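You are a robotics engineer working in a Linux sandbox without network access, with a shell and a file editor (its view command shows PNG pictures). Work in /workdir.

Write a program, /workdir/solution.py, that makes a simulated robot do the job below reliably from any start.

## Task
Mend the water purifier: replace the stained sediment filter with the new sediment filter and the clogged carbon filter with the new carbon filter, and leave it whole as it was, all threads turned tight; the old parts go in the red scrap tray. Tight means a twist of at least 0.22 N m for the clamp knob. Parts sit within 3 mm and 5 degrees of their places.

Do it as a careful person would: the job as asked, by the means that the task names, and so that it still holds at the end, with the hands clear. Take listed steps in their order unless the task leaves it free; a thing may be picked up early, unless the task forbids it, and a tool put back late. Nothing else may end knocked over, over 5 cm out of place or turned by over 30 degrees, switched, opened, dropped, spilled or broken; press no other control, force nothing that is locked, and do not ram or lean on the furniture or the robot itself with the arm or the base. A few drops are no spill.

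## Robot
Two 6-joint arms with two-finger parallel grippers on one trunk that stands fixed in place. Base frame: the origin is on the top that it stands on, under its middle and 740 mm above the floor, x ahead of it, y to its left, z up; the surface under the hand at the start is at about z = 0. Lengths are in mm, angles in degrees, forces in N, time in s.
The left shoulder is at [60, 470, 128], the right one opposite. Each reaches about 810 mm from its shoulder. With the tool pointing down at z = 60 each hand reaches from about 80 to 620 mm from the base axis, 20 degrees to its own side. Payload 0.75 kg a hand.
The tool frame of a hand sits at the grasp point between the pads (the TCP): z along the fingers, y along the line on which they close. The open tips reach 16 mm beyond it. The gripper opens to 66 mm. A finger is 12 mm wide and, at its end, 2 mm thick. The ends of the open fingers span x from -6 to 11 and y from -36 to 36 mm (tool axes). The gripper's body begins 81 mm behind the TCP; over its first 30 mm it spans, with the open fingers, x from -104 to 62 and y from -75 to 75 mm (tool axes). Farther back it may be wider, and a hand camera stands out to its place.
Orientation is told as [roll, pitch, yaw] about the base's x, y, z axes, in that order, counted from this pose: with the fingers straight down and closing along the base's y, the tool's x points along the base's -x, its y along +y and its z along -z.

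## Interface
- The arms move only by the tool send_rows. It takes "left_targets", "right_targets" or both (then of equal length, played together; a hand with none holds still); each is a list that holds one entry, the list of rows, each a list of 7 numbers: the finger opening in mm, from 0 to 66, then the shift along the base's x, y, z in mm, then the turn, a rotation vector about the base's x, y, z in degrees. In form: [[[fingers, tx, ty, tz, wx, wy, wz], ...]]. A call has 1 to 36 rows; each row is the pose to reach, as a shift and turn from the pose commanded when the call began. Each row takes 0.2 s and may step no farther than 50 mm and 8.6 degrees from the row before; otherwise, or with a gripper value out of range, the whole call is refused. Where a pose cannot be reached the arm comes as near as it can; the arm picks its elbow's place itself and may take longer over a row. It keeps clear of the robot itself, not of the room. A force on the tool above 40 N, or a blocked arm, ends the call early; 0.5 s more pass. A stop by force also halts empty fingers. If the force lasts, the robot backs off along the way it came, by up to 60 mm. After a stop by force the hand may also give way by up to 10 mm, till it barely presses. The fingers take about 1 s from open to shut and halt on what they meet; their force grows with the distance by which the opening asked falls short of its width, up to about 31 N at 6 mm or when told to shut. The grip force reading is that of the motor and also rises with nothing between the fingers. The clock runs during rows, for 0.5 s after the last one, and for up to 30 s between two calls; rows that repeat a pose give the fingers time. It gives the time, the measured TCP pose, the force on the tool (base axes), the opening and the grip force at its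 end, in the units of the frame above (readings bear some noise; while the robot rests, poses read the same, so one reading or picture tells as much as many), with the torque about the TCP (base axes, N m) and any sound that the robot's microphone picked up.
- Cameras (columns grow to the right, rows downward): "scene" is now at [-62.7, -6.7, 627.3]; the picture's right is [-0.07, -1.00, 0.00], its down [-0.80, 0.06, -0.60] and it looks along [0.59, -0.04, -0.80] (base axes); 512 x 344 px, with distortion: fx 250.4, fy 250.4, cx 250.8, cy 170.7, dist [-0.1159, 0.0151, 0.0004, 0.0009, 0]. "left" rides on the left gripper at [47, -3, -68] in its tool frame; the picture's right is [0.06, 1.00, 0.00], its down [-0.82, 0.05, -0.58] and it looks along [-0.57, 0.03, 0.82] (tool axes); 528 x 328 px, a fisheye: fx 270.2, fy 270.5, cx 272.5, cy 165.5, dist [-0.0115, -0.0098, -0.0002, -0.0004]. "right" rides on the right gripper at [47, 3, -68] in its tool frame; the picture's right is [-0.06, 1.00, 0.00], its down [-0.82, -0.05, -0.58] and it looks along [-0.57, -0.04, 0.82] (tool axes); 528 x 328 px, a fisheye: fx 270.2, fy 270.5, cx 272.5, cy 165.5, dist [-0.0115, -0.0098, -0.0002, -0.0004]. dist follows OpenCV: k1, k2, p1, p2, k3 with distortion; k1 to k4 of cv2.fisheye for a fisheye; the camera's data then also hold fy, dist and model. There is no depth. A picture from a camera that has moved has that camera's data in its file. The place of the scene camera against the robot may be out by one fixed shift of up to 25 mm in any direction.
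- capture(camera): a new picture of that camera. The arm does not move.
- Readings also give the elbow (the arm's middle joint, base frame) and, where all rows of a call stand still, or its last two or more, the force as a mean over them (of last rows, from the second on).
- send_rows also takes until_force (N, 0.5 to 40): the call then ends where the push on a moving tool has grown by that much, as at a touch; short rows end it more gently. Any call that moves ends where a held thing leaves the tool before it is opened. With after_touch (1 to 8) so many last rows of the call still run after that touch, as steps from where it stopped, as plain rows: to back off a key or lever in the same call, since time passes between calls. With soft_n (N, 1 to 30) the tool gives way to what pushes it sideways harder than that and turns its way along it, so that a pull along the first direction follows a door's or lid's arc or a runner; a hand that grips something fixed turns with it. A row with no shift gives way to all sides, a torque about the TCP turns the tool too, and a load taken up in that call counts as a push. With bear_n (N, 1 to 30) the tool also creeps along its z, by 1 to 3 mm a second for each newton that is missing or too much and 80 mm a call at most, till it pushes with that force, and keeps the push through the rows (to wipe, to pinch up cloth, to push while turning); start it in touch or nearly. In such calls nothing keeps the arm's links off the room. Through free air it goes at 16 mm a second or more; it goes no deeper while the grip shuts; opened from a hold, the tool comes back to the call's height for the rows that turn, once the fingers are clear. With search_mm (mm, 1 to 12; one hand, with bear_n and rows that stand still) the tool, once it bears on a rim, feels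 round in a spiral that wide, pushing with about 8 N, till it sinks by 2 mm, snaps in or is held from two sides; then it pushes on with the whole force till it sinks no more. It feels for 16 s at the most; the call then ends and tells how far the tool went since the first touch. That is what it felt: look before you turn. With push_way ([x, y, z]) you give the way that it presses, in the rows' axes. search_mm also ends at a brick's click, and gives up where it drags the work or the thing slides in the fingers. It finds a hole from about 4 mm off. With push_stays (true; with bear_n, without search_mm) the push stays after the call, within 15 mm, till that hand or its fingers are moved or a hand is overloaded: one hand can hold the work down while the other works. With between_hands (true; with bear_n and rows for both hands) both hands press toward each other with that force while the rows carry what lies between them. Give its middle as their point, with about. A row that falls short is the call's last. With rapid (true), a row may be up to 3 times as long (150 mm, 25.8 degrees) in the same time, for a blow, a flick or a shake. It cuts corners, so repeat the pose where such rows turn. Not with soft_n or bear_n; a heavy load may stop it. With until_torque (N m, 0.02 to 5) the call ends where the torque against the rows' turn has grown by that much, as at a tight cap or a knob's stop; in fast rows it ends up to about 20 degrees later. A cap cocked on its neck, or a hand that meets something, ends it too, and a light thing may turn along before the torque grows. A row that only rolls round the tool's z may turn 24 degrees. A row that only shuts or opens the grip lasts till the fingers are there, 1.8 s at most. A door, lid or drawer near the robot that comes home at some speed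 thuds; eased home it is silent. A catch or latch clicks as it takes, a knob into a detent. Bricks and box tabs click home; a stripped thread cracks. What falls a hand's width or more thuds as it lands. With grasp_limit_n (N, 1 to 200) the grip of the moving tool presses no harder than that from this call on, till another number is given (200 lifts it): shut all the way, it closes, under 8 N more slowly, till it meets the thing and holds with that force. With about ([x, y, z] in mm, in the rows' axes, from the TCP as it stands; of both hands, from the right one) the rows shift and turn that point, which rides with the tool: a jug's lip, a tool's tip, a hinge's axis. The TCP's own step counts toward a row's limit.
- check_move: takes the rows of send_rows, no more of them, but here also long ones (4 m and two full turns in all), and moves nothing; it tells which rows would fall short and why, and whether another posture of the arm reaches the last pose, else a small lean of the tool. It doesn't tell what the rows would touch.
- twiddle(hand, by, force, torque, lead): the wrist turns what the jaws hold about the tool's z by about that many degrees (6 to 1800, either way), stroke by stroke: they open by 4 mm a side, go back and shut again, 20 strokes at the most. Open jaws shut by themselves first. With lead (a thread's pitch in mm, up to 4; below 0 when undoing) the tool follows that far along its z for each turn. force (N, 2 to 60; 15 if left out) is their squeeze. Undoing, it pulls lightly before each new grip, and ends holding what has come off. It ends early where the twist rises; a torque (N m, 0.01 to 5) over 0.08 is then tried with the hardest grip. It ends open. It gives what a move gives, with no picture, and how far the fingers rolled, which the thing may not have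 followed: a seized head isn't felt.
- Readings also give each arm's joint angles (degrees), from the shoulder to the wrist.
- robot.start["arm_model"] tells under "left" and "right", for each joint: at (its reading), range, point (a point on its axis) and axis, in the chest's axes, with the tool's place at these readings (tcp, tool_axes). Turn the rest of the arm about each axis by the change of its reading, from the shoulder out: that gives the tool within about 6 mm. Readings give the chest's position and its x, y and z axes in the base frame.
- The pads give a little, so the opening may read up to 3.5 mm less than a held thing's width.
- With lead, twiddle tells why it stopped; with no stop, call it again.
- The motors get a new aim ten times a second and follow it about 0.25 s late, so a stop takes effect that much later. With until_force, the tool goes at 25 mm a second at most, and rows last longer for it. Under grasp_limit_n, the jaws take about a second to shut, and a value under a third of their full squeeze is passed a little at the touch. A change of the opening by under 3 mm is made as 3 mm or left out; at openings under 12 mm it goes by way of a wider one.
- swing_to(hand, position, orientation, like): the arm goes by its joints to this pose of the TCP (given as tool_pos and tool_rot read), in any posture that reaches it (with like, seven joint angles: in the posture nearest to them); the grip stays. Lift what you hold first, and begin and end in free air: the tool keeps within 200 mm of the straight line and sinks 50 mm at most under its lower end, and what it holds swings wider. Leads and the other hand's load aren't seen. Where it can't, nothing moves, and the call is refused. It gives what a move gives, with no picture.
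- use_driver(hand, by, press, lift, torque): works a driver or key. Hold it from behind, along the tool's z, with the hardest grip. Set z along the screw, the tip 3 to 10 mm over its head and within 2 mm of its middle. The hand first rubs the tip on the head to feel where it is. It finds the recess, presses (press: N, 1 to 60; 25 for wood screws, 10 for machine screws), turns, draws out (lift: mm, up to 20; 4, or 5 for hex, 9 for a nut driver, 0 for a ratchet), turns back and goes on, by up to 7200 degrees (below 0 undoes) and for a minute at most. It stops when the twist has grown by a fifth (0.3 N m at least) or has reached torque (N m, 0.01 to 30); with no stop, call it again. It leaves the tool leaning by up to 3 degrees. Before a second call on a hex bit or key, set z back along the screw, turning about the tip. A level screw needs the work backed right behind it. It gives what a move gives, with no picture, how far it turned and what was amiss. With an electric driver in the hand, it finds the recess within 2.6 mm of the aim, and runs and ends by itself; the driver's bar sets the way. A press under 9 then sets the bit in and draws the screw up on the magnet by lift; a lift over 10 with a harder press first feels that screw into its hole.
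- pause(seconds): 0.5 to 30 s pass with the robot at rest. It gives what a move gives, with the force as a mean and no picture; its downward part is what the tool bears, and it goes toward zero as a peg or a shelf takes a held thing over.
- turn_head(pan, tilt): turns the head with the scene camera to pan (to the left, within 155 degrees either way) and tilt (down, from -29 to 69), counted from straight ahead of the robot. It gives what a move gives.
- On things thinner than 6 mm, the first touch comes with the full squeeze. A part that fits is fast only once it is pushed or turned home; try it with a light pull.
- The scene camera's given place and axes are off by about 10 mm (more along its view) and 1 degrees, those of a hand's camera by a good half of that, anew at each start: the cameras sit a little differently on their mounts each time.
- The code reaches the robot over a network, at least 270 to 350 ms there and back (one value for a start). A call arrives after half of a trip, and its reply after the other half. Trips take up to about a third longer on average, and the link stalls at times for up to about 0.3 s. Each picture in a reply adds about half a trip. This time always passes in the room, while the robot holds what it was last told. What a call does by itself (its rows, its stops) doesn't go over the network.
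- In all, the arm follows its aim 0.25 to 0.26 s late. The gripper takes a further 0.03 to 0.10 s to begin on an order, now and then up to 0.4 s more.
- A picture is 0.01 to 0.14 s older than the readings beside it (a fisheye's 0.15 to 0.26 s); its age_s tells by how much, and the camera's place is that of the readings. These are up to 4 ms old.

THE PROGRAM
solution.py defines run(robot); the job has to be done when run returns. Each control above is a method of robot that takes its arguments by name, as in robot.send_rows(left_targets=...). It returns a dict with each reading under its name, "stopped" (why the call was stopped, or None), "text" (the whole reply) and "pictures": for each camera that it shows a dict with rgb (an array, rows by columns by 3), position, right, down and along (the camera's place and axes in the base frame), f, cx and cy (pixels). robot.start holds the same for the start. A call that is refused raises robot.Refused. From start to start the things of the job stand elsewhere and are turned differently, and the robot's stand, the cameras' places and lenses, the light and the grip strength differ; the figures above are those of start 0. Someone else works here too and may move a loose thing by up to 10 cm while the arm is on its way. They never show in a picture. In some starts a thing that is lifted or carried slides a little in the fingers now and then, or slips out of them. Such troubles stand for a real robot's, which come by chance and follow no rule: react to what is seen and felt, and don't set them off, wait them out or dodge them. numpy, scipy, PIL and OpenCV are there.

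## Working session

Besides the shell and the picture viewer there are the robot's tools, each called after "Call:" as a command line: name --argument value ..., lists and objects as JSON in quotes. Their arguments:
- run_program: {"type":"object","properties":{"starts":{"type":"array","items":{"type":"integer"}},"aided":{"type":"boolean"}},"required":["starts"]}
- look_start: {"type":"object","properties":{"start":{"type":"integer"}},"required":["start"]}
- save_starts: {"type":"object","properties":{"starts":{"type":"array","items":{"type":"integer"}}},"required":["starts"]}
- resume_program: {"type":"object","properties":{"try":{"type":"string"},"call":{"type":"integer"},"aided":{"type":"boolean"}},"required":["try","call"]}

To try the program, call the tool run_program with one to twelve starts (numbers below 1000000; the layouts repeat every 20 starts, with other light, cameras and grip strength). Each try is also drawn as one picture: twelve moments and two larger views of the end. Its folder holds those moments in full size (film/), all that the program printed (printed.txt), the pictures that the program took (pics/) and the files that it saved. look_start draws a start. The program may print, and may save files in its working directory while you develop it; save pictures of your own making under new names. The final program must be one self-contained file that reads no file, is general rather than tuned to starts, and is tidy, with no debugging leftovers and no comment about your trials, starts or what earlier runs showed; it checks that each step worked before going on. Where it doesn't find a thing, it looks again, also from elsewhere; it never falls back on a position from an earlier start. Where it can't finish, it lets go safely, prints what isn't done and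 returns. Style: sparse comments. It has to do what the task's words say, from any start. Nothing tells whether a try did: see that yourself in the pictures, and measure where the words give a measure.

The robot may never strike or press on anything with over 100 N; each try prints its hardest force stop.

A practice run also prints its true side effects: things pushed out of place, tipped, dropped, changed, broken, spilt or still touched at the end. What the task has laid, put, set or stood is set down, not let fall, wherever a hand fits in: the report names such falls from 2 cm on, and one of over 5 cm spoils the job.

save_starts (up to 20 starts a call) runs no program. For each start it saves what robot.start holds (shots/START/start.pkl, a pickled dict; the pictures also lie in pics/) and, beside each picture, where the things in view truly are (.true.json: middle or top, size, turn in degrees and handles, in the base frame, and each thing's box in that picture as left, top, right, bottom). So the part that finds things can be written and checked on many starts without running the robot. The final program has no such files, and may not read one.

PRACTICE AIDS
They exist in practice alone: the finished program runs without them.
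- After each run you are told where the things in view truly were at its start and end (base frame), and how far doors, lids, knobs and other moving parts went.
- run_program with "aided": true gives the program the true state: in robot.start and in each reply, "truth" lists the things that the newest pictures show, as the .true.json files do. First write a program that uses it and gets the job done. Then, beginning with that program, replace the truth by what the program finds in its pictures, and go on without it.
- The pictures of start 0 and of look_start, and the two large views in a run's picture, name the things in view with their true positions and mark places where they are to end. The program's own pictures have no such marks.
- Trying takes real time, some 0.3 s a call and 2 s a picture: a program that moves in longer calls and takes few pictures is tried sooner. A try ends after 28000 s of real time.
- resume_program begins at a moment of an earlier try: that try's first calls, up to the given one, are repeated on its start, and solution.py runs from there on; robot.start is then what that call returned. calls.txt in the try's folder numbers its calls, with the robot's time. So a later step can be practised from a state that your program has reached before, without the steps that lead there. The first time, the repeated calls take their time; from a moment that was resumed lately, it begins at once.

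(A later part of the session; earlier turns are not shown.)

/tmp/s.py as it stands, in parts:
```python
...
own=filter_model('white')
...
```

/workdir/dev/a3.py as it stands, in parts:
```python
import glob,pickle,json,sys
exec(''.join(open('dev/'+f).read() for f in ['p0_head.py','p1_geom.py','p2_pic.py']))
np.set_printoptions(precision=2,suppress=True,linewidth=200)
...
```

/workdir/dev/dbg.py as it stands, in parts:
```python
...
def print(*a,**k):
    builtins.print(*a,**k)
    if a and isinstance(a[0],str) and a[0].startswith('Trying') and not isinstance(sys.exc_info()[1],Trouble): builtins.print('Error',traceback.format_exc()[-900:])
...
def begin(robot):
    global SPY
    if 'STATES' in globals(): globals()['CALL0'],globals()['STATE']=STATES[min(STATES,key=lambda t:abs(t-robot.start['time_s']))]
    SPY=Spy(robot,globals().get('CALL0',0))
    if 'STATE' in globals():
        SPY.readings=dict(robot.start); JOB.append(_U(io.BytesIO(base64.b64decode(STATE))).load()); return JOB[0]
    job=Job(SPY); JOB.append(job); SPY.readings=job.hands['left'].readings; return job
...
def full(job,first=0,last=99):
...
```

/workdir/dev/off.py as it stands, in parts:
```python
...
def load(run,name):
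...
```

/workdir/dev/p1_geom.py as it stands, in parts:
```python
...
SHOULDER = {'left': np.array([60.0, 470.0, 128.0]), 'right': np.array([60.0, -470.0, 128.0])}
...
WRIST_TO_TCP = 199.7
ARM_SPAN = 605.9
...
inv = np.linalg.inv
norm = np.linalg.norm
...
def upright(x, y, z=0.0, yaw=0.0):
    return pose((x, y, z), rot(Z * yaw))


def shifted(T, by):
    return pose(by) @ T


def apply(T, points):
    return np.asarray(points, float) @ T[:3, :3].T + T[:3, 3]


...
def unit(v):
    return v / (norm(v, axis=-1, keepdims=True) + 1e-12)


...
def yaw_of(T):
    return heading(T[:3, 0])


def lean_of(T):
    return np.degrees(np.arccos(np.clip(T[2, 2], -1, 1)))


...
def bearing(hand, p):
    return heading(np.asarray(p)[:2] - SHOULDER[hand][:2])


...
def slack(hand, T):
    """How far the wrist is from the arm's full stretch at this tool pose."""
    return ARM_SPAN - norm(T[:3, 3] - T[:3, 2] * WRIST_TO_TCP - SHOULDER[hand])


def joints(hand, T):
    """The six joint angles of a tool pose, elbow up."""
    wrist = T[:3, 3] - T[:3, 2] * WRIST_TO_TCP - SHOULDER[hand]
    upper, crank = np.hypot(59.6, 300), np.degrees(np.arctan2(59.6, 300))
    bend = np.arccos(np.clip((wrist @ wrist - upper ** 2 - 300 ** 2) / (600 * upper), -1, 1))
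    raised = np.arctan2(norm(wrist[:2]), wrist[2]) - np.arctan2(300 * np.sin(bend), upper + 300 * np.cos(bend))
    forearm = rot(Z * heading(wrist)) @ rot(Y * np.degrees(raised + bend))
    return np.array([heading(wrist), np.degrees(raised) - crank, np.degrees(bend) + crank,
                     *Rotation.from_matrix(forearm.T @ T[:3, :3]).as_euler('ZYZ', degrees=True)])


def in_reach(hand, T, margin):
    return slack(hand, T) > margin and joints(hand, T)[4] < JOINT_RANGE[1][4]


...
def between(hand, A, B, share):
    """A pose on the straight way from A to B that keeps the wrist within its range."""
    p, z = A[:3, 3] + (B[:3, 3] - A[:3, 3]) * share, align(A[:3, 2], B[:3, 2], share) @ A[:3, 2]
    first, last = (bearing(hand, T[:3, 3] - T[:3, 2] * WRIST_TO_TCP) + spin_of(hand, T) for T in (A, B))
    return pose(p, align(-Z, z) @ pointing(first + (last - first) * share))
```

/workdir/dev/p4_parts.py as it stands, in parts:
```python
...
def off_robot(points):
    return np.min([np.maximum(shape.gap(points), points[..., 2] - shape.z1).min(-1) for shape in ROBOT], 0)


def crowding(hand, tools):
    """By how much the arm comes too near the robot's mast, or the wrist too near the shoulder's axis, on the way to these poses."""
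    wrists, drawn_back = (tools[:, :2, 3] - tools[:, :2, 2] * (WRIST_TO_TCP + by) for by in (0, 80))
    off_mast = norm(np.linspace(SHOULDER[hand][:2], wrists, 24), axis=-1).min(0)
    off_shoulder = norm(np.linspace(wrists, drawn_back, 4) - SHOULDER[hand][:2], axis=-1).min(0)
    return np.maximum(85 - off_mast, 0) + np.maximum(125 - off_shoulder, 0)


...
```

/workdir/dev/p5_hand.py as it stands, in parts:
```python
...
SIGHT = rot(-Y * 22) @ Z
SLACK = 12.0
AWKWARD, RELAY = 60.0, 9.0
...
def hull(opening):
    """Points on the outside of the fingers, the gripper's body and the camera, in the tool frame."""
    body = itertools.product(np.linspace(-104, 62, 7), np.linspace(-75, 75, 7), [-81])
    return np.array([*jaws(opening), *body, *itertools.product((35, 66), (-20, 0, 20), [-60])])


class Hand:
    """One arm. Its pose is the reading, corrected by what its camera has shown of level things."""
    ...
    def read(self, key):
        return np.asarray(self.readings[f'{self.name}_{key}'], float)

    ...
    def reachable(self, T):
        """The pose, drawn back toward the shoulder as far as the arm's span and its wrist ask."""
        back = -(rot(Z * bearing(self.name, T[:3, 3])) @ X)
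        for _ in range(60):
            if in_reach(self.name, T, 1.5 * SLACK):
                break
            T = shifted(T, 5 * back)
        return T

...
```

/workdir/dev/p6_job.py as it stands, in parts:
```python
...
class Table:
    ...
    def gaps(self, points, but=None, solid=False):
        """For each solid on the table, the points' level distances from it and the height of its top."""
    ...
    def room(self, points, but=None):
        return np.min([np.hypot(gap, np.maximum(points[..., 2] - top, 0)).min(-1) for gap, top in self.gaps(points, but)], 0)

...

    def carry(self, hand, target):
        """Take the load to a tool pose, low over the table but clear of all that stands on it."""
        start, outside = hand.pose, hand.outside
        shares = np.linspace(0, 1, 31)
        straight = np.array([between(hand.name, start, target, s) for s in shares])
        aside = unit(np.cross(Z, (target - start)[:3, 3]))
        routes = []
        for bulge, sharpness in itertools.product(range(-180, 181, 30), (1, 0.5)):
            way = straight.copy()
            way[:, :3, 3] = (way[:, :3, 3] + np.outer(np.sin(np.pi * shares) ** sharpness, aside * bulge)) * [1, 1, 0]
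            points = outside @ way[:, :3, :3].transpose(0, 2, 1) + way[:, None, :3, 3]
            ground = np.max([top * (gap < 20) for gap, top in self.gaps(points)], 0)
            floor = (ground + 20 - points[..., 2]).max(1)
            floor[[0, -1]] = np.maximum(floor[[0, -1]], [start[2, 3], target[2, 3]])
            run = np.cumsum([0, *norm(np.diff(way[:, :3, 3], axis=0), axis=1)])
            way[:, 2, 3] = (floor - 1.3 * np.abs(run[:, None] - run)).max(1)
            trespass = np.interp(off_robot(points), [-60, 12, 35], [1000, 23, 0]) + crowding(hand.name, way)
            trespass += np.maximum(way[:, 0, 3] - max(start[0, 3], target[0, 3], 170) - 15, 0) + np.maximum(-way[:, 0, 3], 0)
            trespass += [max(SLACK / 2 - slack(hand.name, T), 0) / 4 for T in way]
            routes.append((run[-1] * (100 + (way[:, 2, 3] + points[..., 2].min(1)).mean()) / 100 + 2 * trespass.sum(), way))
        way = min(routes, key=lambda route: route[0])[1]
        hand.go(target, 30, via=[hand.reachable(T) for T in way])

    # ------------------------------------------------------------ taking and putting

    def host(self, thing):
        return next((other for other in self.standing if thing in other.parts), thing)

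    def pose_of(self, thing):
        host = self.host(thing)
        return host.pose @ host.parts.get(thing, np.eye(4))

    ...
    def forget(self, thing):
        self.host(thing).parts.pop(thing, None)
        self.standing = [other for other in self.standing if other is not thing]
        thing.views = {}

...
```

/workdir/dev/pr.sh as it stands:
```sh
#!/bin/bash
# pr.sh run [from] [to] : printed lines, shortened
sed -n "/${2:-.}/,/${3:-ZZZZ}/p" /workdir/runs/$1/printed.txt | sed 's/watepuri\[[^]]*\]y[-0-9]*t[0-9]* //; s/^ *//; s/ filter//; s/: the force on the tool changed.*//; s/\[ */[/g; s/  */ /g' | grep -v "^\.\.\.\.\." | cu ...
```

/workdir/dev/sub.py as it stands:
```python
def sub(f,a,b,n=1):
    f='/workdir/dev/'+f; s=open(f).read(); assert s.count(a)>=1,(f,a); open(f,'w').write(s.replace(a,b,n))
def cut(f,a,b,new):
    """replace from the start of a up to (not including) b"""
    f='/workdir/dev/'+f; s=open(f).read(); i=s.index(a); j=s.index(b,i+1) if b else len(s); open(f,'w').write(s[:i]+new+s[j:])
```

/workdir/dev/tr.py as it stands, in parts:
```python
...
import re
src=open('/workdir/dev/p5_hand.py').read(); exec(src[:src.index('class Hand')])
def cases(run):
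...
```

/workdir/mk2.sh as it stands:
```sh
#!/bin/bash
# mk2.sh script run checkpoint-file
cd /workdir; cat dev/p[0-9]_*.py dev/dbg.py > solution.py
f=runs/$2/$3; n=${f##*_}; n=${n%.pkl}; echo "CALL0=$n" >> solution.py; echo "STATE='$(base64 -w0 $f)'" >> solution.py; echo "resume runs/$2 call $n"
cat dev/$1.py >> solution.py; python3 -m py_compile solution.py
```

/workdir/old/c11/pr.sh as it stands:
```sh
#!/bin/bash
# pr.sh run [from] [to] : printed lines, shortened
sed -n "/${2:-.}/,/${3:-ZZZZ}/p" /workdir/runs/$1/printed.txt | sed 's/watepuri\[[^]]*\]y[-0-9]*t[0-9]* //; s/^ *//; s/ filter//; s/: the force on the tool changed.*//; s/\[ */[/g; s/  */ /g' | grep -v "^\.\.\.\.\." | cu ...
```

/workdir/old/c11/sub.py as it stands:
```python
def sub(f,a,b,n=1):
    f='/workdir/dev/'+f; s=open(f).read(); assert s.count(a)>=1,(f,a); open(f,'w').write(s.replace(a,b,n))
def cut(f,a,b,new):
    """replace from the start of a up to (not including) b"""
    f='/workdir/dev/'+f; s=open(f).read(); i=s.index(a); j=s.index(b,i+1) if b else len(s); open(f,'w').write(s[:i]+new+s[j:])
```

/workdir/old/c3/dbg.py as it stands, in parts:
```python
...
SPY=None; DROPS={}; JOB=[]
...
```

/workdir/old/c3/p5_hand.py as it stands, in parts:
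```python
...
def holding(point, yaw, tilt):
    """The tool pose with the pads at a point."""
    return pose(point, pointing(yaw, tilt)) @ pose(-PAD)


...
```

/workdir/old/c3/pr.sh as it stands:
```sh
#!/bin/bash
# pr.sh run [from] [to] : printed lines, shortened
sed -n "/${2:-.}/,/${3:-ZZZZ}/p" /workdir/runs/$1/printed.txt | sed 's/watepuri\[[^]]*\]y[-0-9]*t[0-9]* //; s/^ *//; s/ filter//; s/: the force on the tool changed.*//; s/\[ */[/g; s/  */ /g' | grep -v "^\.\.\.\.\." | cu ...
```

View /workdir/v/m1.png

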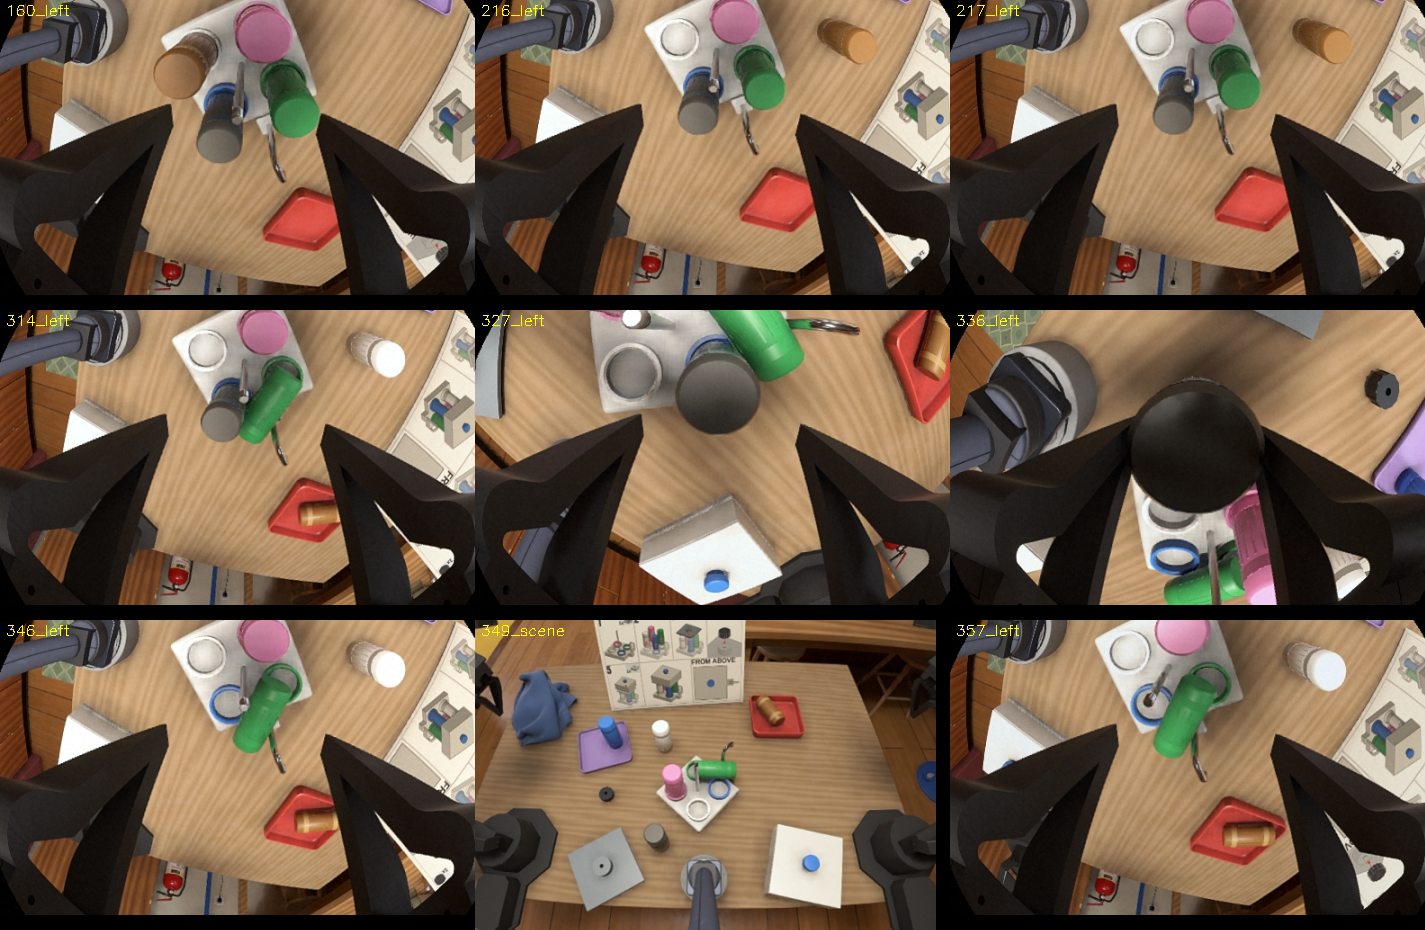

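```bash
cd /workdir; cat > dev/k11.py <<'E'
import pickle,numpy as np
np.set_printoptions(precision=0,suppress=True,linewidth=250)
L=pickle.load(open('/workdir/runs/103_start148/log.pkl','rb'))
for c in (214,):
    n,k,o=L[c-1]; p=L[c-2][2]
    R=np.array(k['right_targets'][0]); print((R[:,1:4]+p['right_tool_pos']).T); print(o['text'][-900:])
E
python3 dev/k11.py
```

```text
[[ 103.  103.  107.  116.  126.  136.  146.  156.  175.  199.  224.  249.  267.  286.  305.  324.  343.  368.  386.  398.  407.  412.  414.  416.  416.  416.  416.  415.  413.  412.  411.  410.  410.]
 [ 108.  104.   98.   90.   82.   73.   64.   54.   44.   39.   30.   24.   32.   35.   37.   38.   38.   26.    4.  -22.  -48.  -73.  -93. -109. -132. -153. -172. -191. -209. -226. -241. -256. -256.]
 [ 123.  139.  154.  167.  180.  195.  211.  228.  234.  234.  233.  226.  206.  184.  161.  138.  115.  108.  108.  108.  108.  109.  121.  137.  138.  138.  138.  138.  138.  137.  141.  146.  146.]]
time_s: 654.4
left_tool_pos: [245.6, 403.1, 310.6]
left_tool_rot: [0.7, -0.8, -21.0]
left_contact_force: [0.0, 0.5, 0.0]
left_torque: [-0.01, -0.04, 0.01]
left_gripper_width: 63.9
left_grasp_force: 0.1
left_joint angles: [20.5, -28.6, 0.0, 101.1, -0.7, 106.8, -0.7]
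left_elbow: [-26.1, 502.1, 420.0]
right_tool_pos: [408.6, -250.2, 154.0]
right_tool_rot: [-1.7, -9.1, 28.5]
right_contact_force: [5.4, 5.0, -1.6]
right_torque: [0.02, -0.1, -0.07]
right_gripper_width: 43.2
right_grasp_force: 30.1
right_joint angles: [33.4, 5.8, 0.0, 97.7, -2.6, 67.8, 5.8]
right_elbow: [134.9, -421.2, 421.1]
right joints allow a turn about the tool's z of: [170.0, -180.0]
chest position: [-0.1, -0.1, 128.1]
chest axes: [[1.0, 0.0, 0.0], [0.0, 1.0, 0.0], [0.0, 0.0, 1.0]]
head pan, tilt: [0.0, 62.1]
```

```bash
cd /workdir; python3 - <<'E'
exec(open('dev/sub.py').read())
sub('p1_geom.py','''def joints(hand, T):''','''def overreach(hand, tools, margin):
    """The level shifts by which these tool poses lie beyond the arm's span less a margin."""
    wrists = tools[:, :3, 3] - tools[:, :3, 2] * WRIST_TO_TCP - SHOULDER[hand]
    span = np.sqrt(np.maximum((ARM_SPAN - margin) ** 2 - wrists[:, 2:] ** 2, 0))
    return unit(wrists[:, :2]) * np.maximum(norm(wrists[:, :2], axis=1, keepdims=True) - span, 0)


def joints(hand, T):''')
cut('p6_job.py','    def carry(self, hand, target):','    # ------------------------------------------------------------ taking and putting','''    def route(self, hand, course):
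        """Raise a course so that the load passes over everything, and draw it in where the arm is too short. Gives its cost and poses."""
        way, outside = course.copy(), hand.outside @ course[:, :3, :3].transpose(0, 2, 1)
        for _ in range(5):
            points = outside + way[:, None, :3, 3] * [1, 1, 0]
            ground = np.max([top * (gap < 20) for gap, top in self.gaps(points)], 0)
            floor = (ground + 20 - points[..., 2]).max(1)
            floor[[0, -1]] = np.maximum(floor, course[:, 2, 3])[[0, -1]]
            run = np.cumsum([0, *norm(np.diff(way[:, :2, 3], axis=0), axis=1)])
            way[:, 2, 3] = (floor - 1.3 * np.abs(run[:, None] - run)).max(1)
            excess = overreach(hand.name, way, SPARE)
            way[:, :2, 3] -= excess
            if np.abs(excess).max() < 3:
                break
        drawn_in = norm((way - course)[:, :2, 3], axis=1)
        trespass = np.interp(off_robot(points), [-60, 12, 35], [1000, 23, 0]) + crowding(hand.name, way)
        trespass += np.maximum(way[:, 0, 3] - max(*course[[0, -1], 0, 3], 170) - 15, 0) + np.maximum(-way[:, 0, 3], 0)
        trespass += drawn_in / 8 + 5 * norm(excess, axis=1)
        height = (way[:, 2, 3] + points[..., 2].min(1)).mean()
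        return run[-1] * (1 + height / 100) + 2 * trespass.sum() + 10 * drawn_in[[0, -1]].sum(), way

    def carry(self, hand, target):
        """Take the load to a tool pose, low over the table but clear of all that stands on it."""
        shares = np.linspace(0, 1, 31)
        straight = [between(hand.name, hand.pose, target, s) for s in shares]
        aside = unit(np.cross(Z, (target - hand.pose)[:3, 3]))
        courses = [np.array([shifted(T, aside * bulge * np.sin(np.pi * s) ** sharpness) for T, s in zip(straight, shares)])
                   for bulge in range(-180, 181, 30) for sharpness in (1, 0.5)]
        way = min((self.route(hand, course) for course in courses), key=lambda route: route[0])[1]
        hand.go(target, 30, via=[hand.reachable(T) for T in way])

''')
sub('p5_hand.py','SLACK = 12.0','SLACK, SPARE = 12.0, 18.0')
sub('p5_hand.py','''            if in_reach(self.name, T, 1.5 * SLACK):
                break
            T = shifted(T, 5 * back)''','''            if in_reach(self.name, T, SPARE - 1):
                break
            T = shifted(T, 5 * back)''')
sub('p5_hand.py','in_reach(self.name, T, 1.5 * SLACK)','in_reach(self.name, T, SPARE)')
E
cat > dev/k12.py <<'E'
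# random carries: least room of the planned path in the program's own world
import sys
src=sys.argv[1]
import glob,pickle,io,time,re
for f in sorted(glob.glob(src+'/p[0-9]_*.py')): exec(open(f).read())
np.set_printoptions(precision=0,suppress=True,linewidth=200)
def loadn(f):
    class U(pickle.Unpickler):
        def persistent_load(s,i): return None if isinstance(i,tuple) or i=='robot' else {} if i=='readings' else globals()[i[6:]]
    return U(open(f,'rb')).load()
rng=np.random.default_rng(int(sys.argv[2])); res=[]
CK=sorted(glob.glob('/workdir/runs/103_*/ck_s[1-9]_*.pkl')+glob.glob('/workdir/runs/085_*/ck_s[1-9]_*.pkl'))
Hand.pose=property(lambda h:h._p); Hand.width=property(lambda h:h.held.top.width)
def go(h,target,step=25,shake=False,via=()): h._path=h.way([*via,target],step)
Hand.go=go
while len(res)<int(sys.argv[3]):
    f=CK[rng.integers(len(CK))]; job=loadn(f); h=job.hands[('left','right')[rng.integers(2)]]
    cand=[t for t in job.standing if t in job.seats]; th=cand[rng.integers(len(cand))]; job.forget(th); h.held=th
    ends=[]
    for _ in range(200):
        P=upright(rng.uniform(20,430),rng.uniform(-380,380),0,rng.uniform(0,360))
        pts=apply(P,th.own.corners)*[1,1,0]
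        if min(job.room(np.vstack([pts,P[:3,3]])),off_robot(np.vstack([pts,P[:3,3]])))<(12 if not ends else 40) or norm(P[:2,3]-SHOULDER[h.name][:2])>640 or norm(P[:2,3])<th.own.radius+40: continue
        if not ends:
            if norm(P[:2,3]-SHOULDER[h.name][:2])<200: continue
            H=min((holding(Z*th.contact,bearing(h.name,P[:3,3])-yaw_of(P),t) for t in range(0,41,8)),key=lambda H:(slack(h.name,shifted(P@H,Z*30))<12)*100+180-lean_of(H))
            h.grasp=inv(H)
        else: P=upright(*P[:2,3],0,bearing(h.name,P[:3,3])-bearing(h.name,ends[0][:3,3])+yaw_of(ends[0]@h.grasp))
        T=P@inv(h.grasp)
        if slack(h.name,shifted(T,Z*30))<12 or job.room(apply(T,hull(th.top.opening)))<8 or off_robot(apply(T,hull(th.top.opening)))<8 or norm(np.linspace(SHOULDER[h.name],T[:3,3]-200*T[:3,2],24)[:,:2],axis=1).min()<70: continue
        ends.append(T)
        if len(ends)==2: break
    if len(ends)<2: continue
    h._p=shifted(ends[0],Z*20); t=time.time(); job.carry(h,shifted(ends[1],Z*30)); t=time.time()-t
    path=[h._p]+h._path; dense=np.array([between(h.name,a,b,s) for a,b in zip(path,path[1:]) for s in (0,.5)])
    pts=h.outside@dense[:,:3,:3].transpose(0,2,1)+dense[:,None,:3,3]
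    r=(job.room(pts).min(),off_robot(pts).min(),min(slack(h.name,T) for T in dense),len(path),dense[:,2,3].max(),dense[:,0,3].max()-max(ends[0][0,3],ends[1][0,3]),t); res.append(r)
    if r[0]<7 or r[1]<6: print(f[19:],h.name,th.name,ends[0][:2,3],ends[1][:2,3],np.array(r))
R=np.array(res); print('room<7',(R[:,0]<7).sum(),'robot<6',(R[:,1]<6).sum(),'slack<9',(R[:,2]<9).sum(),'rows %.1f top %.0f fwd %.1f time %.2f max %.2f'%(*R[:,3:].mean(0),R[:,6].max()))
E
export OMP_NUM_THREADS=1 OPENBLAS_NUM_THREADS=1; (python3 dev/k12.py /workdir/old/c12 1 200 > /tmp/a.txt 2>&1 &  python3 dev/k12.py /workdir/dev 1 200 > /tmp/b.txt 2>&1; wait); tail -22 /tmp/a.txt; echo; tail -22 /tmp/b.txt
```

```text
tart115/ck_s2_99.pkl right clamp knob [ 168. -193.] [ 93. 104.] [20.  4. 24. 17. 71.  2.  1.]
tart125/ck_s9_311.pkl left clamp knob [  83. -123.] [ 91. 145.] [13. -9. 17. 17. 94. 26.  1.]
tart111/ck_s1_35.pkl right new sediment filter [140.  70.] [  37. -176.] [ 18.   6.  24.  20. 236.  14.   1.]
tart145/ck_s2_102.pkl left cover [ 113. -140.] [ 95. 251.] [ 20.  -4.  25.  20. 122.  21.   1.]
tart141/ck_s2_109.pkl left cover [134. 238.] [ 24. 179.] [  0.  28. 268.   9. 122.   0.   1.]
tart143/ck_s1_63.pkl right cover [ 90. 137.] [ 109. -235.] [ 19. -24.  29.  23. 226.  21.   1.]
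tart124/ck_s2_97.pkl left new carbon filter [ 276. -107.] [ 93. 232.] [  2.  66.   8.  25. 243.   0.   1.]
room<7 2 robot<6 5 slack<9 7 rows 10.0 top 112 fwd 0.5 time 0.89 max 2.14

tart143/ck_s1_63.pkl right cover [149. 112.] [  64. -185.] [  4.  24.  18.  25. 233.  48.   3.]
tart141/ck_s2_109.pkl left cover [134. 238.] [ 24. 179.] [  0.  29. 268.   9. 122.   0.   1.]
tart124/ck_s2_97.pkl left new carbon filter [ 276. -107.] [ 93. 232.] [  0.  66.  18.  25. 243.   0.   4.]
room<7 3 robot<6 0 slack<9 0 rows 10.0 top 113 fwd 2.1 time 2.06 max 9.00
```

```bash
cd /workdir; python3 - <<'E'
exec(open('dev/sub.py').read())
cut('p6_job.py','        drawn_in = norm(','    def carry(self, hand, target):','''        trespass = np.interp(off_robot(points), [-60, 12, 35], [1000, 23, 0]) + crowding(hand.name, way)
        trespass += np.maximum(way[:, 0, 3] - max(*course[ends, 0, 3], 170) - 15, 0) + np.maximum(-way[:, 0, 3], 0)
        trespass += norm((way - course)[:, :2, 3], axis=1) / 8 + 5 * norm(excess, axis=1)
        rising = outside[ends] + np.linspace(course[ends], way[ends], 6)[..., None, :3, 3]
        trespass[ends] += 50 * np.maximum(14 - self.room(rising).min(0), 0)
        height = (way[:, 2, 3] + points[..., 2].min(1)).mean()
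        return run[-1] * (1 + height / 100) + 2 * trespass.sum(), way

''')
sub('p6_job.py','way, outside = course.copy(), hand.outside @ course[:, :3, :3].transpose(0, 2, 1)','way, outside, ends = course.copy(), hand.outside @ course[:, :3, :3].transpose(0, 2, 1), [0, -1]')
sub('p6_job.py','floor[[0, -1]] = np.maximum(floor, course[:, 2, 3])[[0, -1]]','floor[ends] = np.maximum(floor, course[:, 2, 3])[ends]')
cut('p6_job.py','        straight = [between(','        hand.go(target, 30, via','''        straight = np.array([between(hand.name, hand.pose, target, s) for s in shares])
        aside = unit(np.cross(Z, (target - hand.pose)[:3, 3]))
        least, way = self.route(hand, straight)
        for bulge, sharpness in itertools.product(sorted(range(-180, 181, 30), key=abs)[1:], (1, 0.5)):
            course = straight.copy()
            course[:, :3, 3] += np.outer(np.sin(np.pi * shares) ** sharpness, aside * bulge)
            if norm(np.diff(course[:, :2, 3], axis=0), axis=1).sum() < least:
                least, way = min((least, way), self.route(hand, course), key=lambda route: route[0])
''')
s=open('dev/k12.py').read()
s=s.replace("    h._p=shifted(ends[0],Z*20);","    if job.room(apply(shifted(ends[0],Z*20),h.outside))<8: continue\n    h._p=shifted(ends[0],Z*20);")
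s=s.replace("if len(ends)<2: continue","if len(ends)<2 or norm((ends[0]-ends[1])[:3,3])<200: continue")
open('dev/k12.py','w').write(s)
E
export OMP_NUM_THREADS=1 OPENBLAS_NUM_THREADS=1; (python3 dev/k12.py /workdir/old/c12 2 200 > /tmp/a.txt 2>&1 &  python3 dev/k12.py /workdir/dev 2 200 > /tmp/b.txt 2>&1; wait); tail -22 /tmp/a.txt; echo; tail -22 /tmp/b.txt
```

```text
tart145/ck_s9_460.pkl left cover [ 139. -129.] [100. 246.] [ 19.   5.  33.  25. 229.  13.   1.]
tart142/ck_s9_438.pkl right cover [ 87. 163.] [  33. -194.] [ 20.  -8.  17.  26. 233.  35.   0.]
tart148/ck_s4_131.pkl left clamp knob [  93. -111.] [126. 315.] [ 20.  -7.  38.  26. 168.  15.   1.]
tart110/ck_s2_105.pkl left clamp knob [  84. -163.] [154. 330.] [ 20.  -4.  11.  30. 174.   4.   1.]
tart124/ck_s9_313.pkl left clamp knob [131. -56.] [ 32. 163.] [ 20.  -2.  56.  19. 167.  14.   1.]
tart121/ck_s1_34.pkl left new carbon filter [  72. -139.] [176. 355.] [ 16.  -6.   9.  31. 244.  16.   1.]
tart143/ck_s2_164.pkl right cover [ 83. 162.] [ 120. -272.] [ 16. -13.  33.  22. 122.  14.   1.]
tart110/ck_s4_132.pkl right new sediment filter [122. 117.] [ 401. -132.] [  0.  34.   7.  22. 137.  -0.   1.]
room<7 1 robot<6 7 slack<9 10 rows 18.0 top 125 fwd 1.3 time 0.87 max 2.12

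tart121/ck_s1_34.pkl left new carbon filter [  72. -139.] [176. 355.] [ 16.  -6.  18.  31. 244.  24.   3.]
tart124/ck_s7_255.pkl right filter head [ 81. 119.] [ 426. -141.] [ 18.   5.  18.  30. 221.   0.   7.]
room<7 0 robot<6 2 slack<9 0 rows 18.1 top 127 fwd 4.4 time 2.11 max 11.05
```

```bash
cd /workdir; W=190 dev/pr.sh 103_start141 | grep -v '^$' | grep -v hunt | sed -n '/== s7/,/SEARCH #327/p' | grep -v choose | cut -c1-150 | tail -48
```

```text
== s7 done at call 269, t=776
look #274 l new carbon ok q0.80 c0.75 1.1s [352.1 262.9] y0.0 d [-1.1 6.3] skew [-0.2 -2.2] rise 2.1 newcarb[346, 267, 54]y-90t0
look #276 l new carbon ok q0.78 c0.75 1.4s [353.4 263.9] y0.0 d [1.3 1. ] skew [-0.5 -2.3] rise 1.1 newcarb[346, 267, 54]y-90t0
look #279 l new carbon ok q0.82 c0.75 1.4s [353.1 263.8] y0.0 d [-0.3 -0.1] skew [-0.6 -2.3] rise 0.9 newcarb[346, 267, 54]y-90t0
look #282 l new carbon ok q0.77 c0.75 0.8s [353.1 264.1] y0.0 d [-0. 0.2] skew [-0.6 -2.4] rise 0.8 newcarb[346, 267, 54]y-90t0
close_in #282 t810 left [354.5 262.5 95.3] z [3.5 -2.2 -57.2] q6 5.9 F [0.6 0.1 -0.9] Tz -0.01 w 63.6
seize #283 t813 left [355. 262. 95.5] z [3.6 -2.4 -57.1] q6 5.9 F [0.4 0.3 0. ] Tz -0.04 w 42.9
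lift #284 t815 left [352.3 263.5 112.6] z [2.5 -1.5 -57.2] q6 5.9 F [-0.4 0.9 -5. ] Tz 0.00 w 42.9
carry #285 t823 left [230.9 -85.1 152. ] z [2.4 -4.3 -57.1] q6 20.7 F [-1.9 7.8 -1.9] Tz 0.03 w 42.9
look #286 l purifier ok q0.83 c0.79 14.9s [252.1 -11.7] y-53.1 d [2.9 2. ] skew [-0.4 -2.7] rise 4.8 filthead[15, 226, 17]y-86t0 puricove[10, -217, 39
inspect #289 new carbon FAIL [9.4 0.3 91. ] axis [-4.3 -0.3] at [244.4 -64.2 47.7] y-23.2 newcarb[230, -50, 103]y-118t30
look #289 l purifier ok q0.77 c0.69 4.6s [249.9 -11.3] y-53.0 d [-2.3 0.3] skew [-0.6 -2.9] rise 4.1 filthead[15, 226, 17]y-86t0 puricove[10, -217, 39
inspect #292 new carbon FAIL [9.4 0.3 91. ] axis [-4.3 -0.3] at [241.6 -64.9 57.9] y-23.0 newcarb[228, -49, 114]y-118t30
look #292 l purifier ok q0.78 c0.77 5.9s [249.9 -11.3] y-53.1 d [0. 0.] skew [-0.6 -2.8] rise 4.0 filthead[15, 226, 17]y-86t0 puricove[10, -217, 39]y-
bear 8.2 #293 t854 left [244.1 -67.4 125.7] z [2.6 -4.3 -57.1] q6 18.5 F [4.4 -11.5 3.6] Tz -0.09 w 42.9
bear 7.6 #294 t858 left [245.8 -67.3 125.1] z [3.2 -5.8 -56.9] q6 18.8 F [0.4 1.3 6.2] Tz -0.03 w 42.9
inspect #297 new carbon FAIL [9.4 0.3 91. ] axis [-4.3 -0.3] at [241.7 -61.9 40. ] y-23.2 newcarb[228, -48, 96]y-118t31
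look #297 l purifier ok q0.75 c0.66 8.3s [251.5 -10.5] y-53.1 d [1.6 0.8] skew [-0.2 -2.8] rise 4.1 filthead[15, 226, 17]y-86t0 puricove[10, -217, 39]
bear 8.0 #298 t872 left [245.3 -66.9 125.5] z [2.9 -3.6 -57.1] q6 18.2 F [3.5 -12.4 4.7] Tz 0.01 w 42.9
bear 7.6 #299 t877 left [247.1 -66.8 125.1] z [3.4 -5. -57. ] q6 18.3 F [-2.7 6.3 3.6] Tz -0.04 w 42.9
inspect #302 new carbon FAIL [9.4 0.3 91. ] axis [-4.3 -0.3] at [243.6 -64.9 44.5] y-23.0 newcarb[227, -50, 101]y-118t33
look #302 l purifier ok q0.74 c0.66 9.4s [250.7 -10.8] y-53.1 d [-0.8 -0.3] skew [-0.4 -2.8] rise 4.4 filthead[15, 226, 17]y-86t0 puricove[10, -217, 3
inspect #304 new carbon FAIL [9.4 0.3 91. ] axis [-4.3 -0.3] at [242.8 -63.6 49.8] y-23.2 newcarb[227, -48, 106]y-118t32
look #304 l purifier ok q0.79 c0.68 8.8s [250.3 -11.1] y-53.2 d [-0.4 -0.3] skew [-0.5 -2.8] rise 4.0 filthead[15, 226, 17]y-86t0 puricove[10, -217, 3
bear 8.1 #305 t899 left [244.6 -66. 125.6] z [2.5 -3.9 -57.1] q6 18.1 F [4.7 -11.9 4.9] Tz -0.05 w 42.9
bear 7.5 #306 t904 left [246.2 -67.2 125.1] z [3.4 -5.7 -56.9] q6 18.3 F [-1.3 4.5 3.6] Tz -0.03 w 42.9
Trying to fit the new carbon: the new carbon filter does not go into its socket.
== trouble done at call 306, t=904
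lift #307 t906 left [244.9 -64.3 146. ] z [2.7 -4.1 -57.1] q6 18.3 F [-5.9 13.5 -5.4] Tz 0.03 w 42.9
carry #309 t916 left [174.8 145. 125.4] z [1.2 -4.5 -57.1] q6 -4.6 F [1. -6.1 -0.5] Tz 0.04 w 42.9
inspect #310 new carbon FAIL [9.4 0.3 91. ] axis [-4.3 -0.3] at [174.7 147.1 33.9] y-45.2 newcarb[164, 166, 89]y-140t34
bear 7.6 #312 t921 left [181.8 147.5 99.1] z [1.3 -5.2 -57. ] q6 -5.8 F [-0.8 -1.2 1.5] Tz 0.05 w 42.9
bear -1.6 #313 t923 left [181.6 147.6 89.9] z [1.2 -5.1 -57.1] q6 -6.1 F [0.4 -0.3 1.2] Tz 0.00 w 42.9
bear -2.5 #314 t925 left [182.2 147.3 89. ] z [1.2 -5.3 -57. ] q6 -6.1 F [-0.8 0.7 5.8] Tz 0.04 w 42.9
look #317 l new carbon FAIL q0.29 c0.88 1.4s [182. 148.] y-45.0 d [0. 0.] skew [-0.5 -2.8] rise 6.5 newcarb[175, 139, 22]y-163t90
look #321 l purifier ok q0.54 c0.91 8.1s [246.1 -16.2] y-54.8 d [-4.1 -5.1] skew [-0.7 -3.4] rise 5.4 filthead[15, 226, 17]y-86t0 puricove[10, -217, 3
Trying to fit the new carbon: the new sediment filter has been knocked aside.
== trouble done at call 322, t=940
SEARCH #327 299s new sediment [24.3 91.5 22.9] lean 91 newsedi[25, 100, 22]y-20t90
```

```bash
cd /workdir; cat >> dev/dbg.py <<'E'
_go=Hand.go
def go(h,target,step=25.0,shake=False,via=()):
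    if h.held and len(via)>5:
        path=[h.pose]+h.way([*via,target],step); dense=np.array([between(h.name,a,b,s) for a,b in zip(path,path[1:]) for s in (0,.5)])
        pts=h.outside@dense[:,:3,:3].transpose(0,2,1)+dense[:,None,:3,3]
        print('    ROUTE #%d %s room %.0f robot %.0f slack %.0f top %.0f fwd %.0f'%(SPY.n+1,h.held.name,JOB[0].room(pts).min(),off_robot(pts).min(),min(slack(h.name,T) for T in dense),dense[:,2,3].max(),dense[:,0,3].max()))
    return _go(h,target,step,shake,via)
Hand.go=go
E
cat > dev/g18.py <<'E'
def run(robot):
    job=begin(robot); full(job,FIRST,LAST_STEP)
E
./mk2.sh g18 103_start141 ck_s7_269.pkl; echo "FIRST=8; LAST_STEP=8" >> solution.py
```

```text
resume runs/103_start141 call 269
```

Call:
resume_program --try "runs/103_start141" --call 269 --aided true

```text
start 141: the program ran to its end; ended at 951 s after 58 calls; force stops 0; side effects: none; picture: runs/104_start141/film.png
truly, at the start (base frame, mm): water purifier middle [259.0, -27.0, 83.0], turned -49.0 degrees; new sediment filter middle [346.0, 339.0, 54.0], turned -90.0 degrees; new carbon filter middle [346.0, 267.0, 54.0], turned -90.0 degrees; membrane filter middle [295.0, -10.0, 76.0], turned -49.0 degrees; purifier cover middle [241.0, -6.0, 164.0], turned -49.0 degrees; stained sediment filter middle [188.0, -2.0, 76.0], turned -49.0 degrees; clogged carbon filter middle [238.0, -59.0, 76.0], turned -49.0 degrees; scrap top [324.0, -295.0, 4.0], turned -111.0 degrees; red scrap tray middle [324.0, -295.0, 15.0], turned -111.0 degrees; purifier leaflet middle [545.0, -5.0, 133.0], turned -89.0 degrees; purple spares tray middle [346.0, 303.0, 7.0], turned -90.0 degrees
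truly, at the end (base frame, mm): water purifier middle [259.0, -27.0, 83.0], turned -49.0 degrees; new sediment filter middle [188.0, -3.0, 76.0], turned -53.0 degrees; new carbon filter middle [238.0, -59.0, 76.0], turned -168.0 degrees; membrane filter middle [295.0, -10.0, 76.0], turned -49.0 degrees; mineral filter middle [245.0, 48.0, 76.0], turned -49.0 degrees; filter head middle [15.0, 226.0, 17.0], turned -86.0 degrees; purifier cover middle [10.0, -217.0, 39.0], turned -14.0 degrees; clamp knob middle [178.0, 261.0, 11.0], turned -104.0 degrees; stained sediment filter middle [360.0, -280.0, 54.0], turned -18.0 degrees; clogged carbon filter middle [291.0, -317.0, 54.0], turned -51.0 degrees; scrap top [324.0, -295.0, 4.0], turned -111.0 degrees; red scrap tray middle [324.0, -295.0, 15.0], turned -111.0 degrees; purple spares tray middle [346.0, 303.0, 7.0], turned -90.0 degrees; blue shorts middle [461.0, 528.0, 34.0], its own corners (two of the hem, then the upper outer ends) [[471.0, 574.0, 1.0], [342.0, 565.0, 1.0], [343.0, 460.0, 6.0], [491.0, 435.0, 2.0]], the middle of its top edge [385.0, 508.0, 1.0], 18% lying open
...........................................................................................................................................................................................................................................................................................................................................................................................................................................................................................................................................................................................................................................................................................................................................................................................................................................................................................................................................................................................................................................................................................................................................................................................................................................................................................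........................................................................................................................................................................................................................................................................................................................................................................................................................................................................................................................................................................................................................................................................................................................................................................................................................................................................................................................................................................................................................................................................................................................................................................................................................................................................................................
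```

```bash
cd /workdir; W=150 dev/pr.sh 104_start141 | grep -E "ROUTE|inspect|Trying|==|DONE"; ./mk2.sh g18 103_start148 ck_recovered_181.pkl; echo "FIRST=5; LAST_STEP=8" >> solution.py
```

```text
ROUTE #283 new carbon room 1 robot 72 slack -24 top 277 fwd 354
Trying to fit the new carbon: the left hand cannot reach so far.
== trouble done at call 283, t=821
ROUTE #285 new carbon room 9 robot 78 slack -2 top 275 fwd 227
inspect #286 new carbon ok [8.6 0.3 92.5] axis [-4.1 -0.2] at [177.7 150.2 32.5] y-45.5 newcarb[168, 153, 81]y-135t1
== recovered done at call 298, t=857
ROUTE #312 new carbon room 22 robot 66 slack 18 top 272 fwd 243
inspect #316 new carbon ok [27.1 0.5 82.7] axis [-19.1 -0.4] at [251. -62.3 48.5] y-80.7 newcarb[241, -58, 97]y-169t1
inspect #319 new carbon ok [26.9 0.5 82.7] axis [-18.9 -0.4] at [248.1 -63.4 49.9] y-80.1 newcarb[238, -58, 100]y-169t0
inspect #321 new carbon ok [27. 0.5 82.8] axis [-19. -0.4] at [245.7 -65.6 48.9] y-80.3 newcarb[237, -60, 99]y-169t0
== s8 done at call 325, t=944
ALL DONE
resume runs/103_start148 call 181
```

Call:
resume_program --try "runs/103_start148" --call 181 --aided true

```text
start 148: the program ran to its end; ended at 1159 s after 135 calls; force stops 0; side effects: none; picture: runs/105_start148/film.png
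truly, at the start (base frame, mm): water purifier middle [231.0, -2.0, 83.0], turned -42.0 degrees; new sediment filter middle [338.0, 330.0, 54.0], turned -77.0 degrees; new carbon filter middle [369.0, 257.0, 54.0], turned -73.0 degrees; membrane filter middle [265.0, 19.0, 76.0], turned -42.0 degrees; mineral filter middle [208.0, 70.0, 76.0], turned -42.0 degrees; purifier cover middle [211.0, 17.0, 164.0], turned -42.0 degrees; stained sediment filter middle [157.0, 14.0, 76.0], turned -42.0 degrees; scrap top [462.0, -217.0, 4.0], turned -91.0 degrees; purple spares tray middle [359.0, 292.0, 7.0], turned -73.0 degrees; red scrap tray middle [462.0, -217.0, 15.0], turned -91.0 degrees; purifier leaflet middle [609.0, 93.0, 133.0], turned -85.0 degrees
truly, at the end (base frame, mm): water purifier middle [231.0, -2.0, 83.0], turned -42.0 degrees; new sediment filter middle [333.0, 325.0, 54.0], turned -73.0 degrees; new carbon filter middle [369.0, 257.0, 54.0], turned -73.0 degrees; membrane filter middle [265.0, 19.0, 76.0], turned -42.0 degrees; mineral filter middle [208.0, 70.0, 76.0], turned -42.0 degrees; filter head middle [22.0, 228.0, 17.0], turned -60.0 degrees; purifier cover middle [25.0, -222.0, 39.0], turned -14.0 degrees; clamp knob middle [204.0, 253.0, 11.0], turned -93.0 degrees; stained sediment filter middle [497.0, -189.0, 54.0], turned -25.0 degrees; clogged carbon filter middle [213.0, -37.0, 76.0], turned -42.0 degrees; scrap top [462.0, -217.0, 4.0], turned -91.0 degrees; purple spares tray middle [359.0, 292.0, 7.0], turned -73.0 degrees; blue shorts middle [511.0, 528.0, 34.0], its own corners (two of the hem, then the upper outer ends) [[521.0, 574.0, 1.0], [392.0, 565.0, 1.0], [393.0, 460.0, 6.0], [541.0, 435.0, 2.0]], the middle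 of its top edge [435.0, 508.0, 1.0], 18% lying open; red scrap tray middle [462.0, -217.0, 15.0], turned -91.0 degrees
........................................................................................................................................................................................................................................................................................................................................................................................................................................................................................................................................................................................................................................................................................................................................................................................................................................................................................................................................................................................................................................................................................................................................................................................................................................................................................................................................................................................................................................................................................................................................................................................................................................................................................................................................................................................................................................................................................................................................................................................................................................................................................................................................................................................................................................................................................................................................................................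...........................................................................................................................................................................................................................
```

```bash
cd /workdir; W=150 dev/pr.sh 105_start148 | grep -E "ROUTE|FAIL|Trying|==|DONE"
```

```text
ROUTE #197 stained sediment room 21 robot 39 slack 110 top 137 fwd 350
ROUTE #217 stained sediment room 20 robot 14 slack 18 top 274 fwd 402
ROUTE #219 stained sediment room 12 robot 259 slack 76 top 152 fwd 487
== s5 done at call 226, t=683
ROUTE #242 new sediment room 8 robot 40 slack 199 top 125 fwd 338
Trying to fit the new sediment: the new sediment filter slipped out of the fingers.
== trouble done at call 242, t=729
Trying to fit the new sediment: the left hand has no way to take the new sediment filter.
== trouble done at call 254, t=794
Trying to fit the new sediment: the left hand has no way to take the new sediment filter.
== trouble done at call 264, t=856
Trying to fit the new sediment: the left hand has no way to take the new sediment filter.
== trouble done at call 274, t=916
Trying to fit the new sediment: the left hand has no way to take the new sediment filter.
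== trouble done at call 284, t=975
Trying to fit the new sediment: the left hand has no way to take the new sediment filter.
== trouble done at call 294, t=1035
Trying to fit the new sediment: the left hand has no way to take the new sediment filter.
== trouble done at call 304, t=1093
Trying to fit the new sediment: the left hand has no way to take the new sediment filter.
```

```bash
cd /workdir && ls && ls runs 2>/dev/null | tail -5; wc -l dev/p*.py; cat dev/pr.sh; cat dev/final.sh
```

```text
__pycache__
dev
kin.py
mk.sh
mk2.sh
mkm.py
mont.py
old
pics
runs
shots
solution.py
start0
v
103_start148
103_start150
103_start152
104_start141
105_start148
   16 dev/p0_head.py
  132 dev/p1_geom.py
  150 dev/p2_pic.py
  373 dev/p3_fit.py
  125 dev/p4_parts.py
  261 dev/p5_hand.py
   81 dev/p6_a_search.py
  415 dev/p6_job.py
  398 dev/p7_steps.py
 1951 total
#!/bin/bash
# pr.sh run [from] [to] : printed lines, shortened
sed -n "/${2:-.}/,/${3:-ZZZZ}/p" /workdir/runs/$1/printed.txt | sed 's/watepuri\[[^]]*\]y[-0-9]*t[0-9]* //; s/^ *//; s/ filter//; s/: the force on the tool changed.*//; s/\[ */[/g; s/  */ /g' | grep -v "^\.\.\.\.\." | cut -c1-${W:-170}
#!/bin/bash
cd /workdir; cat dev/p[0-9]_*.py > solution.py; python3 -m py_compile solution.py; wc -l solution.py; python3 -m pyflakes solution.py 2>/dev/null
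```

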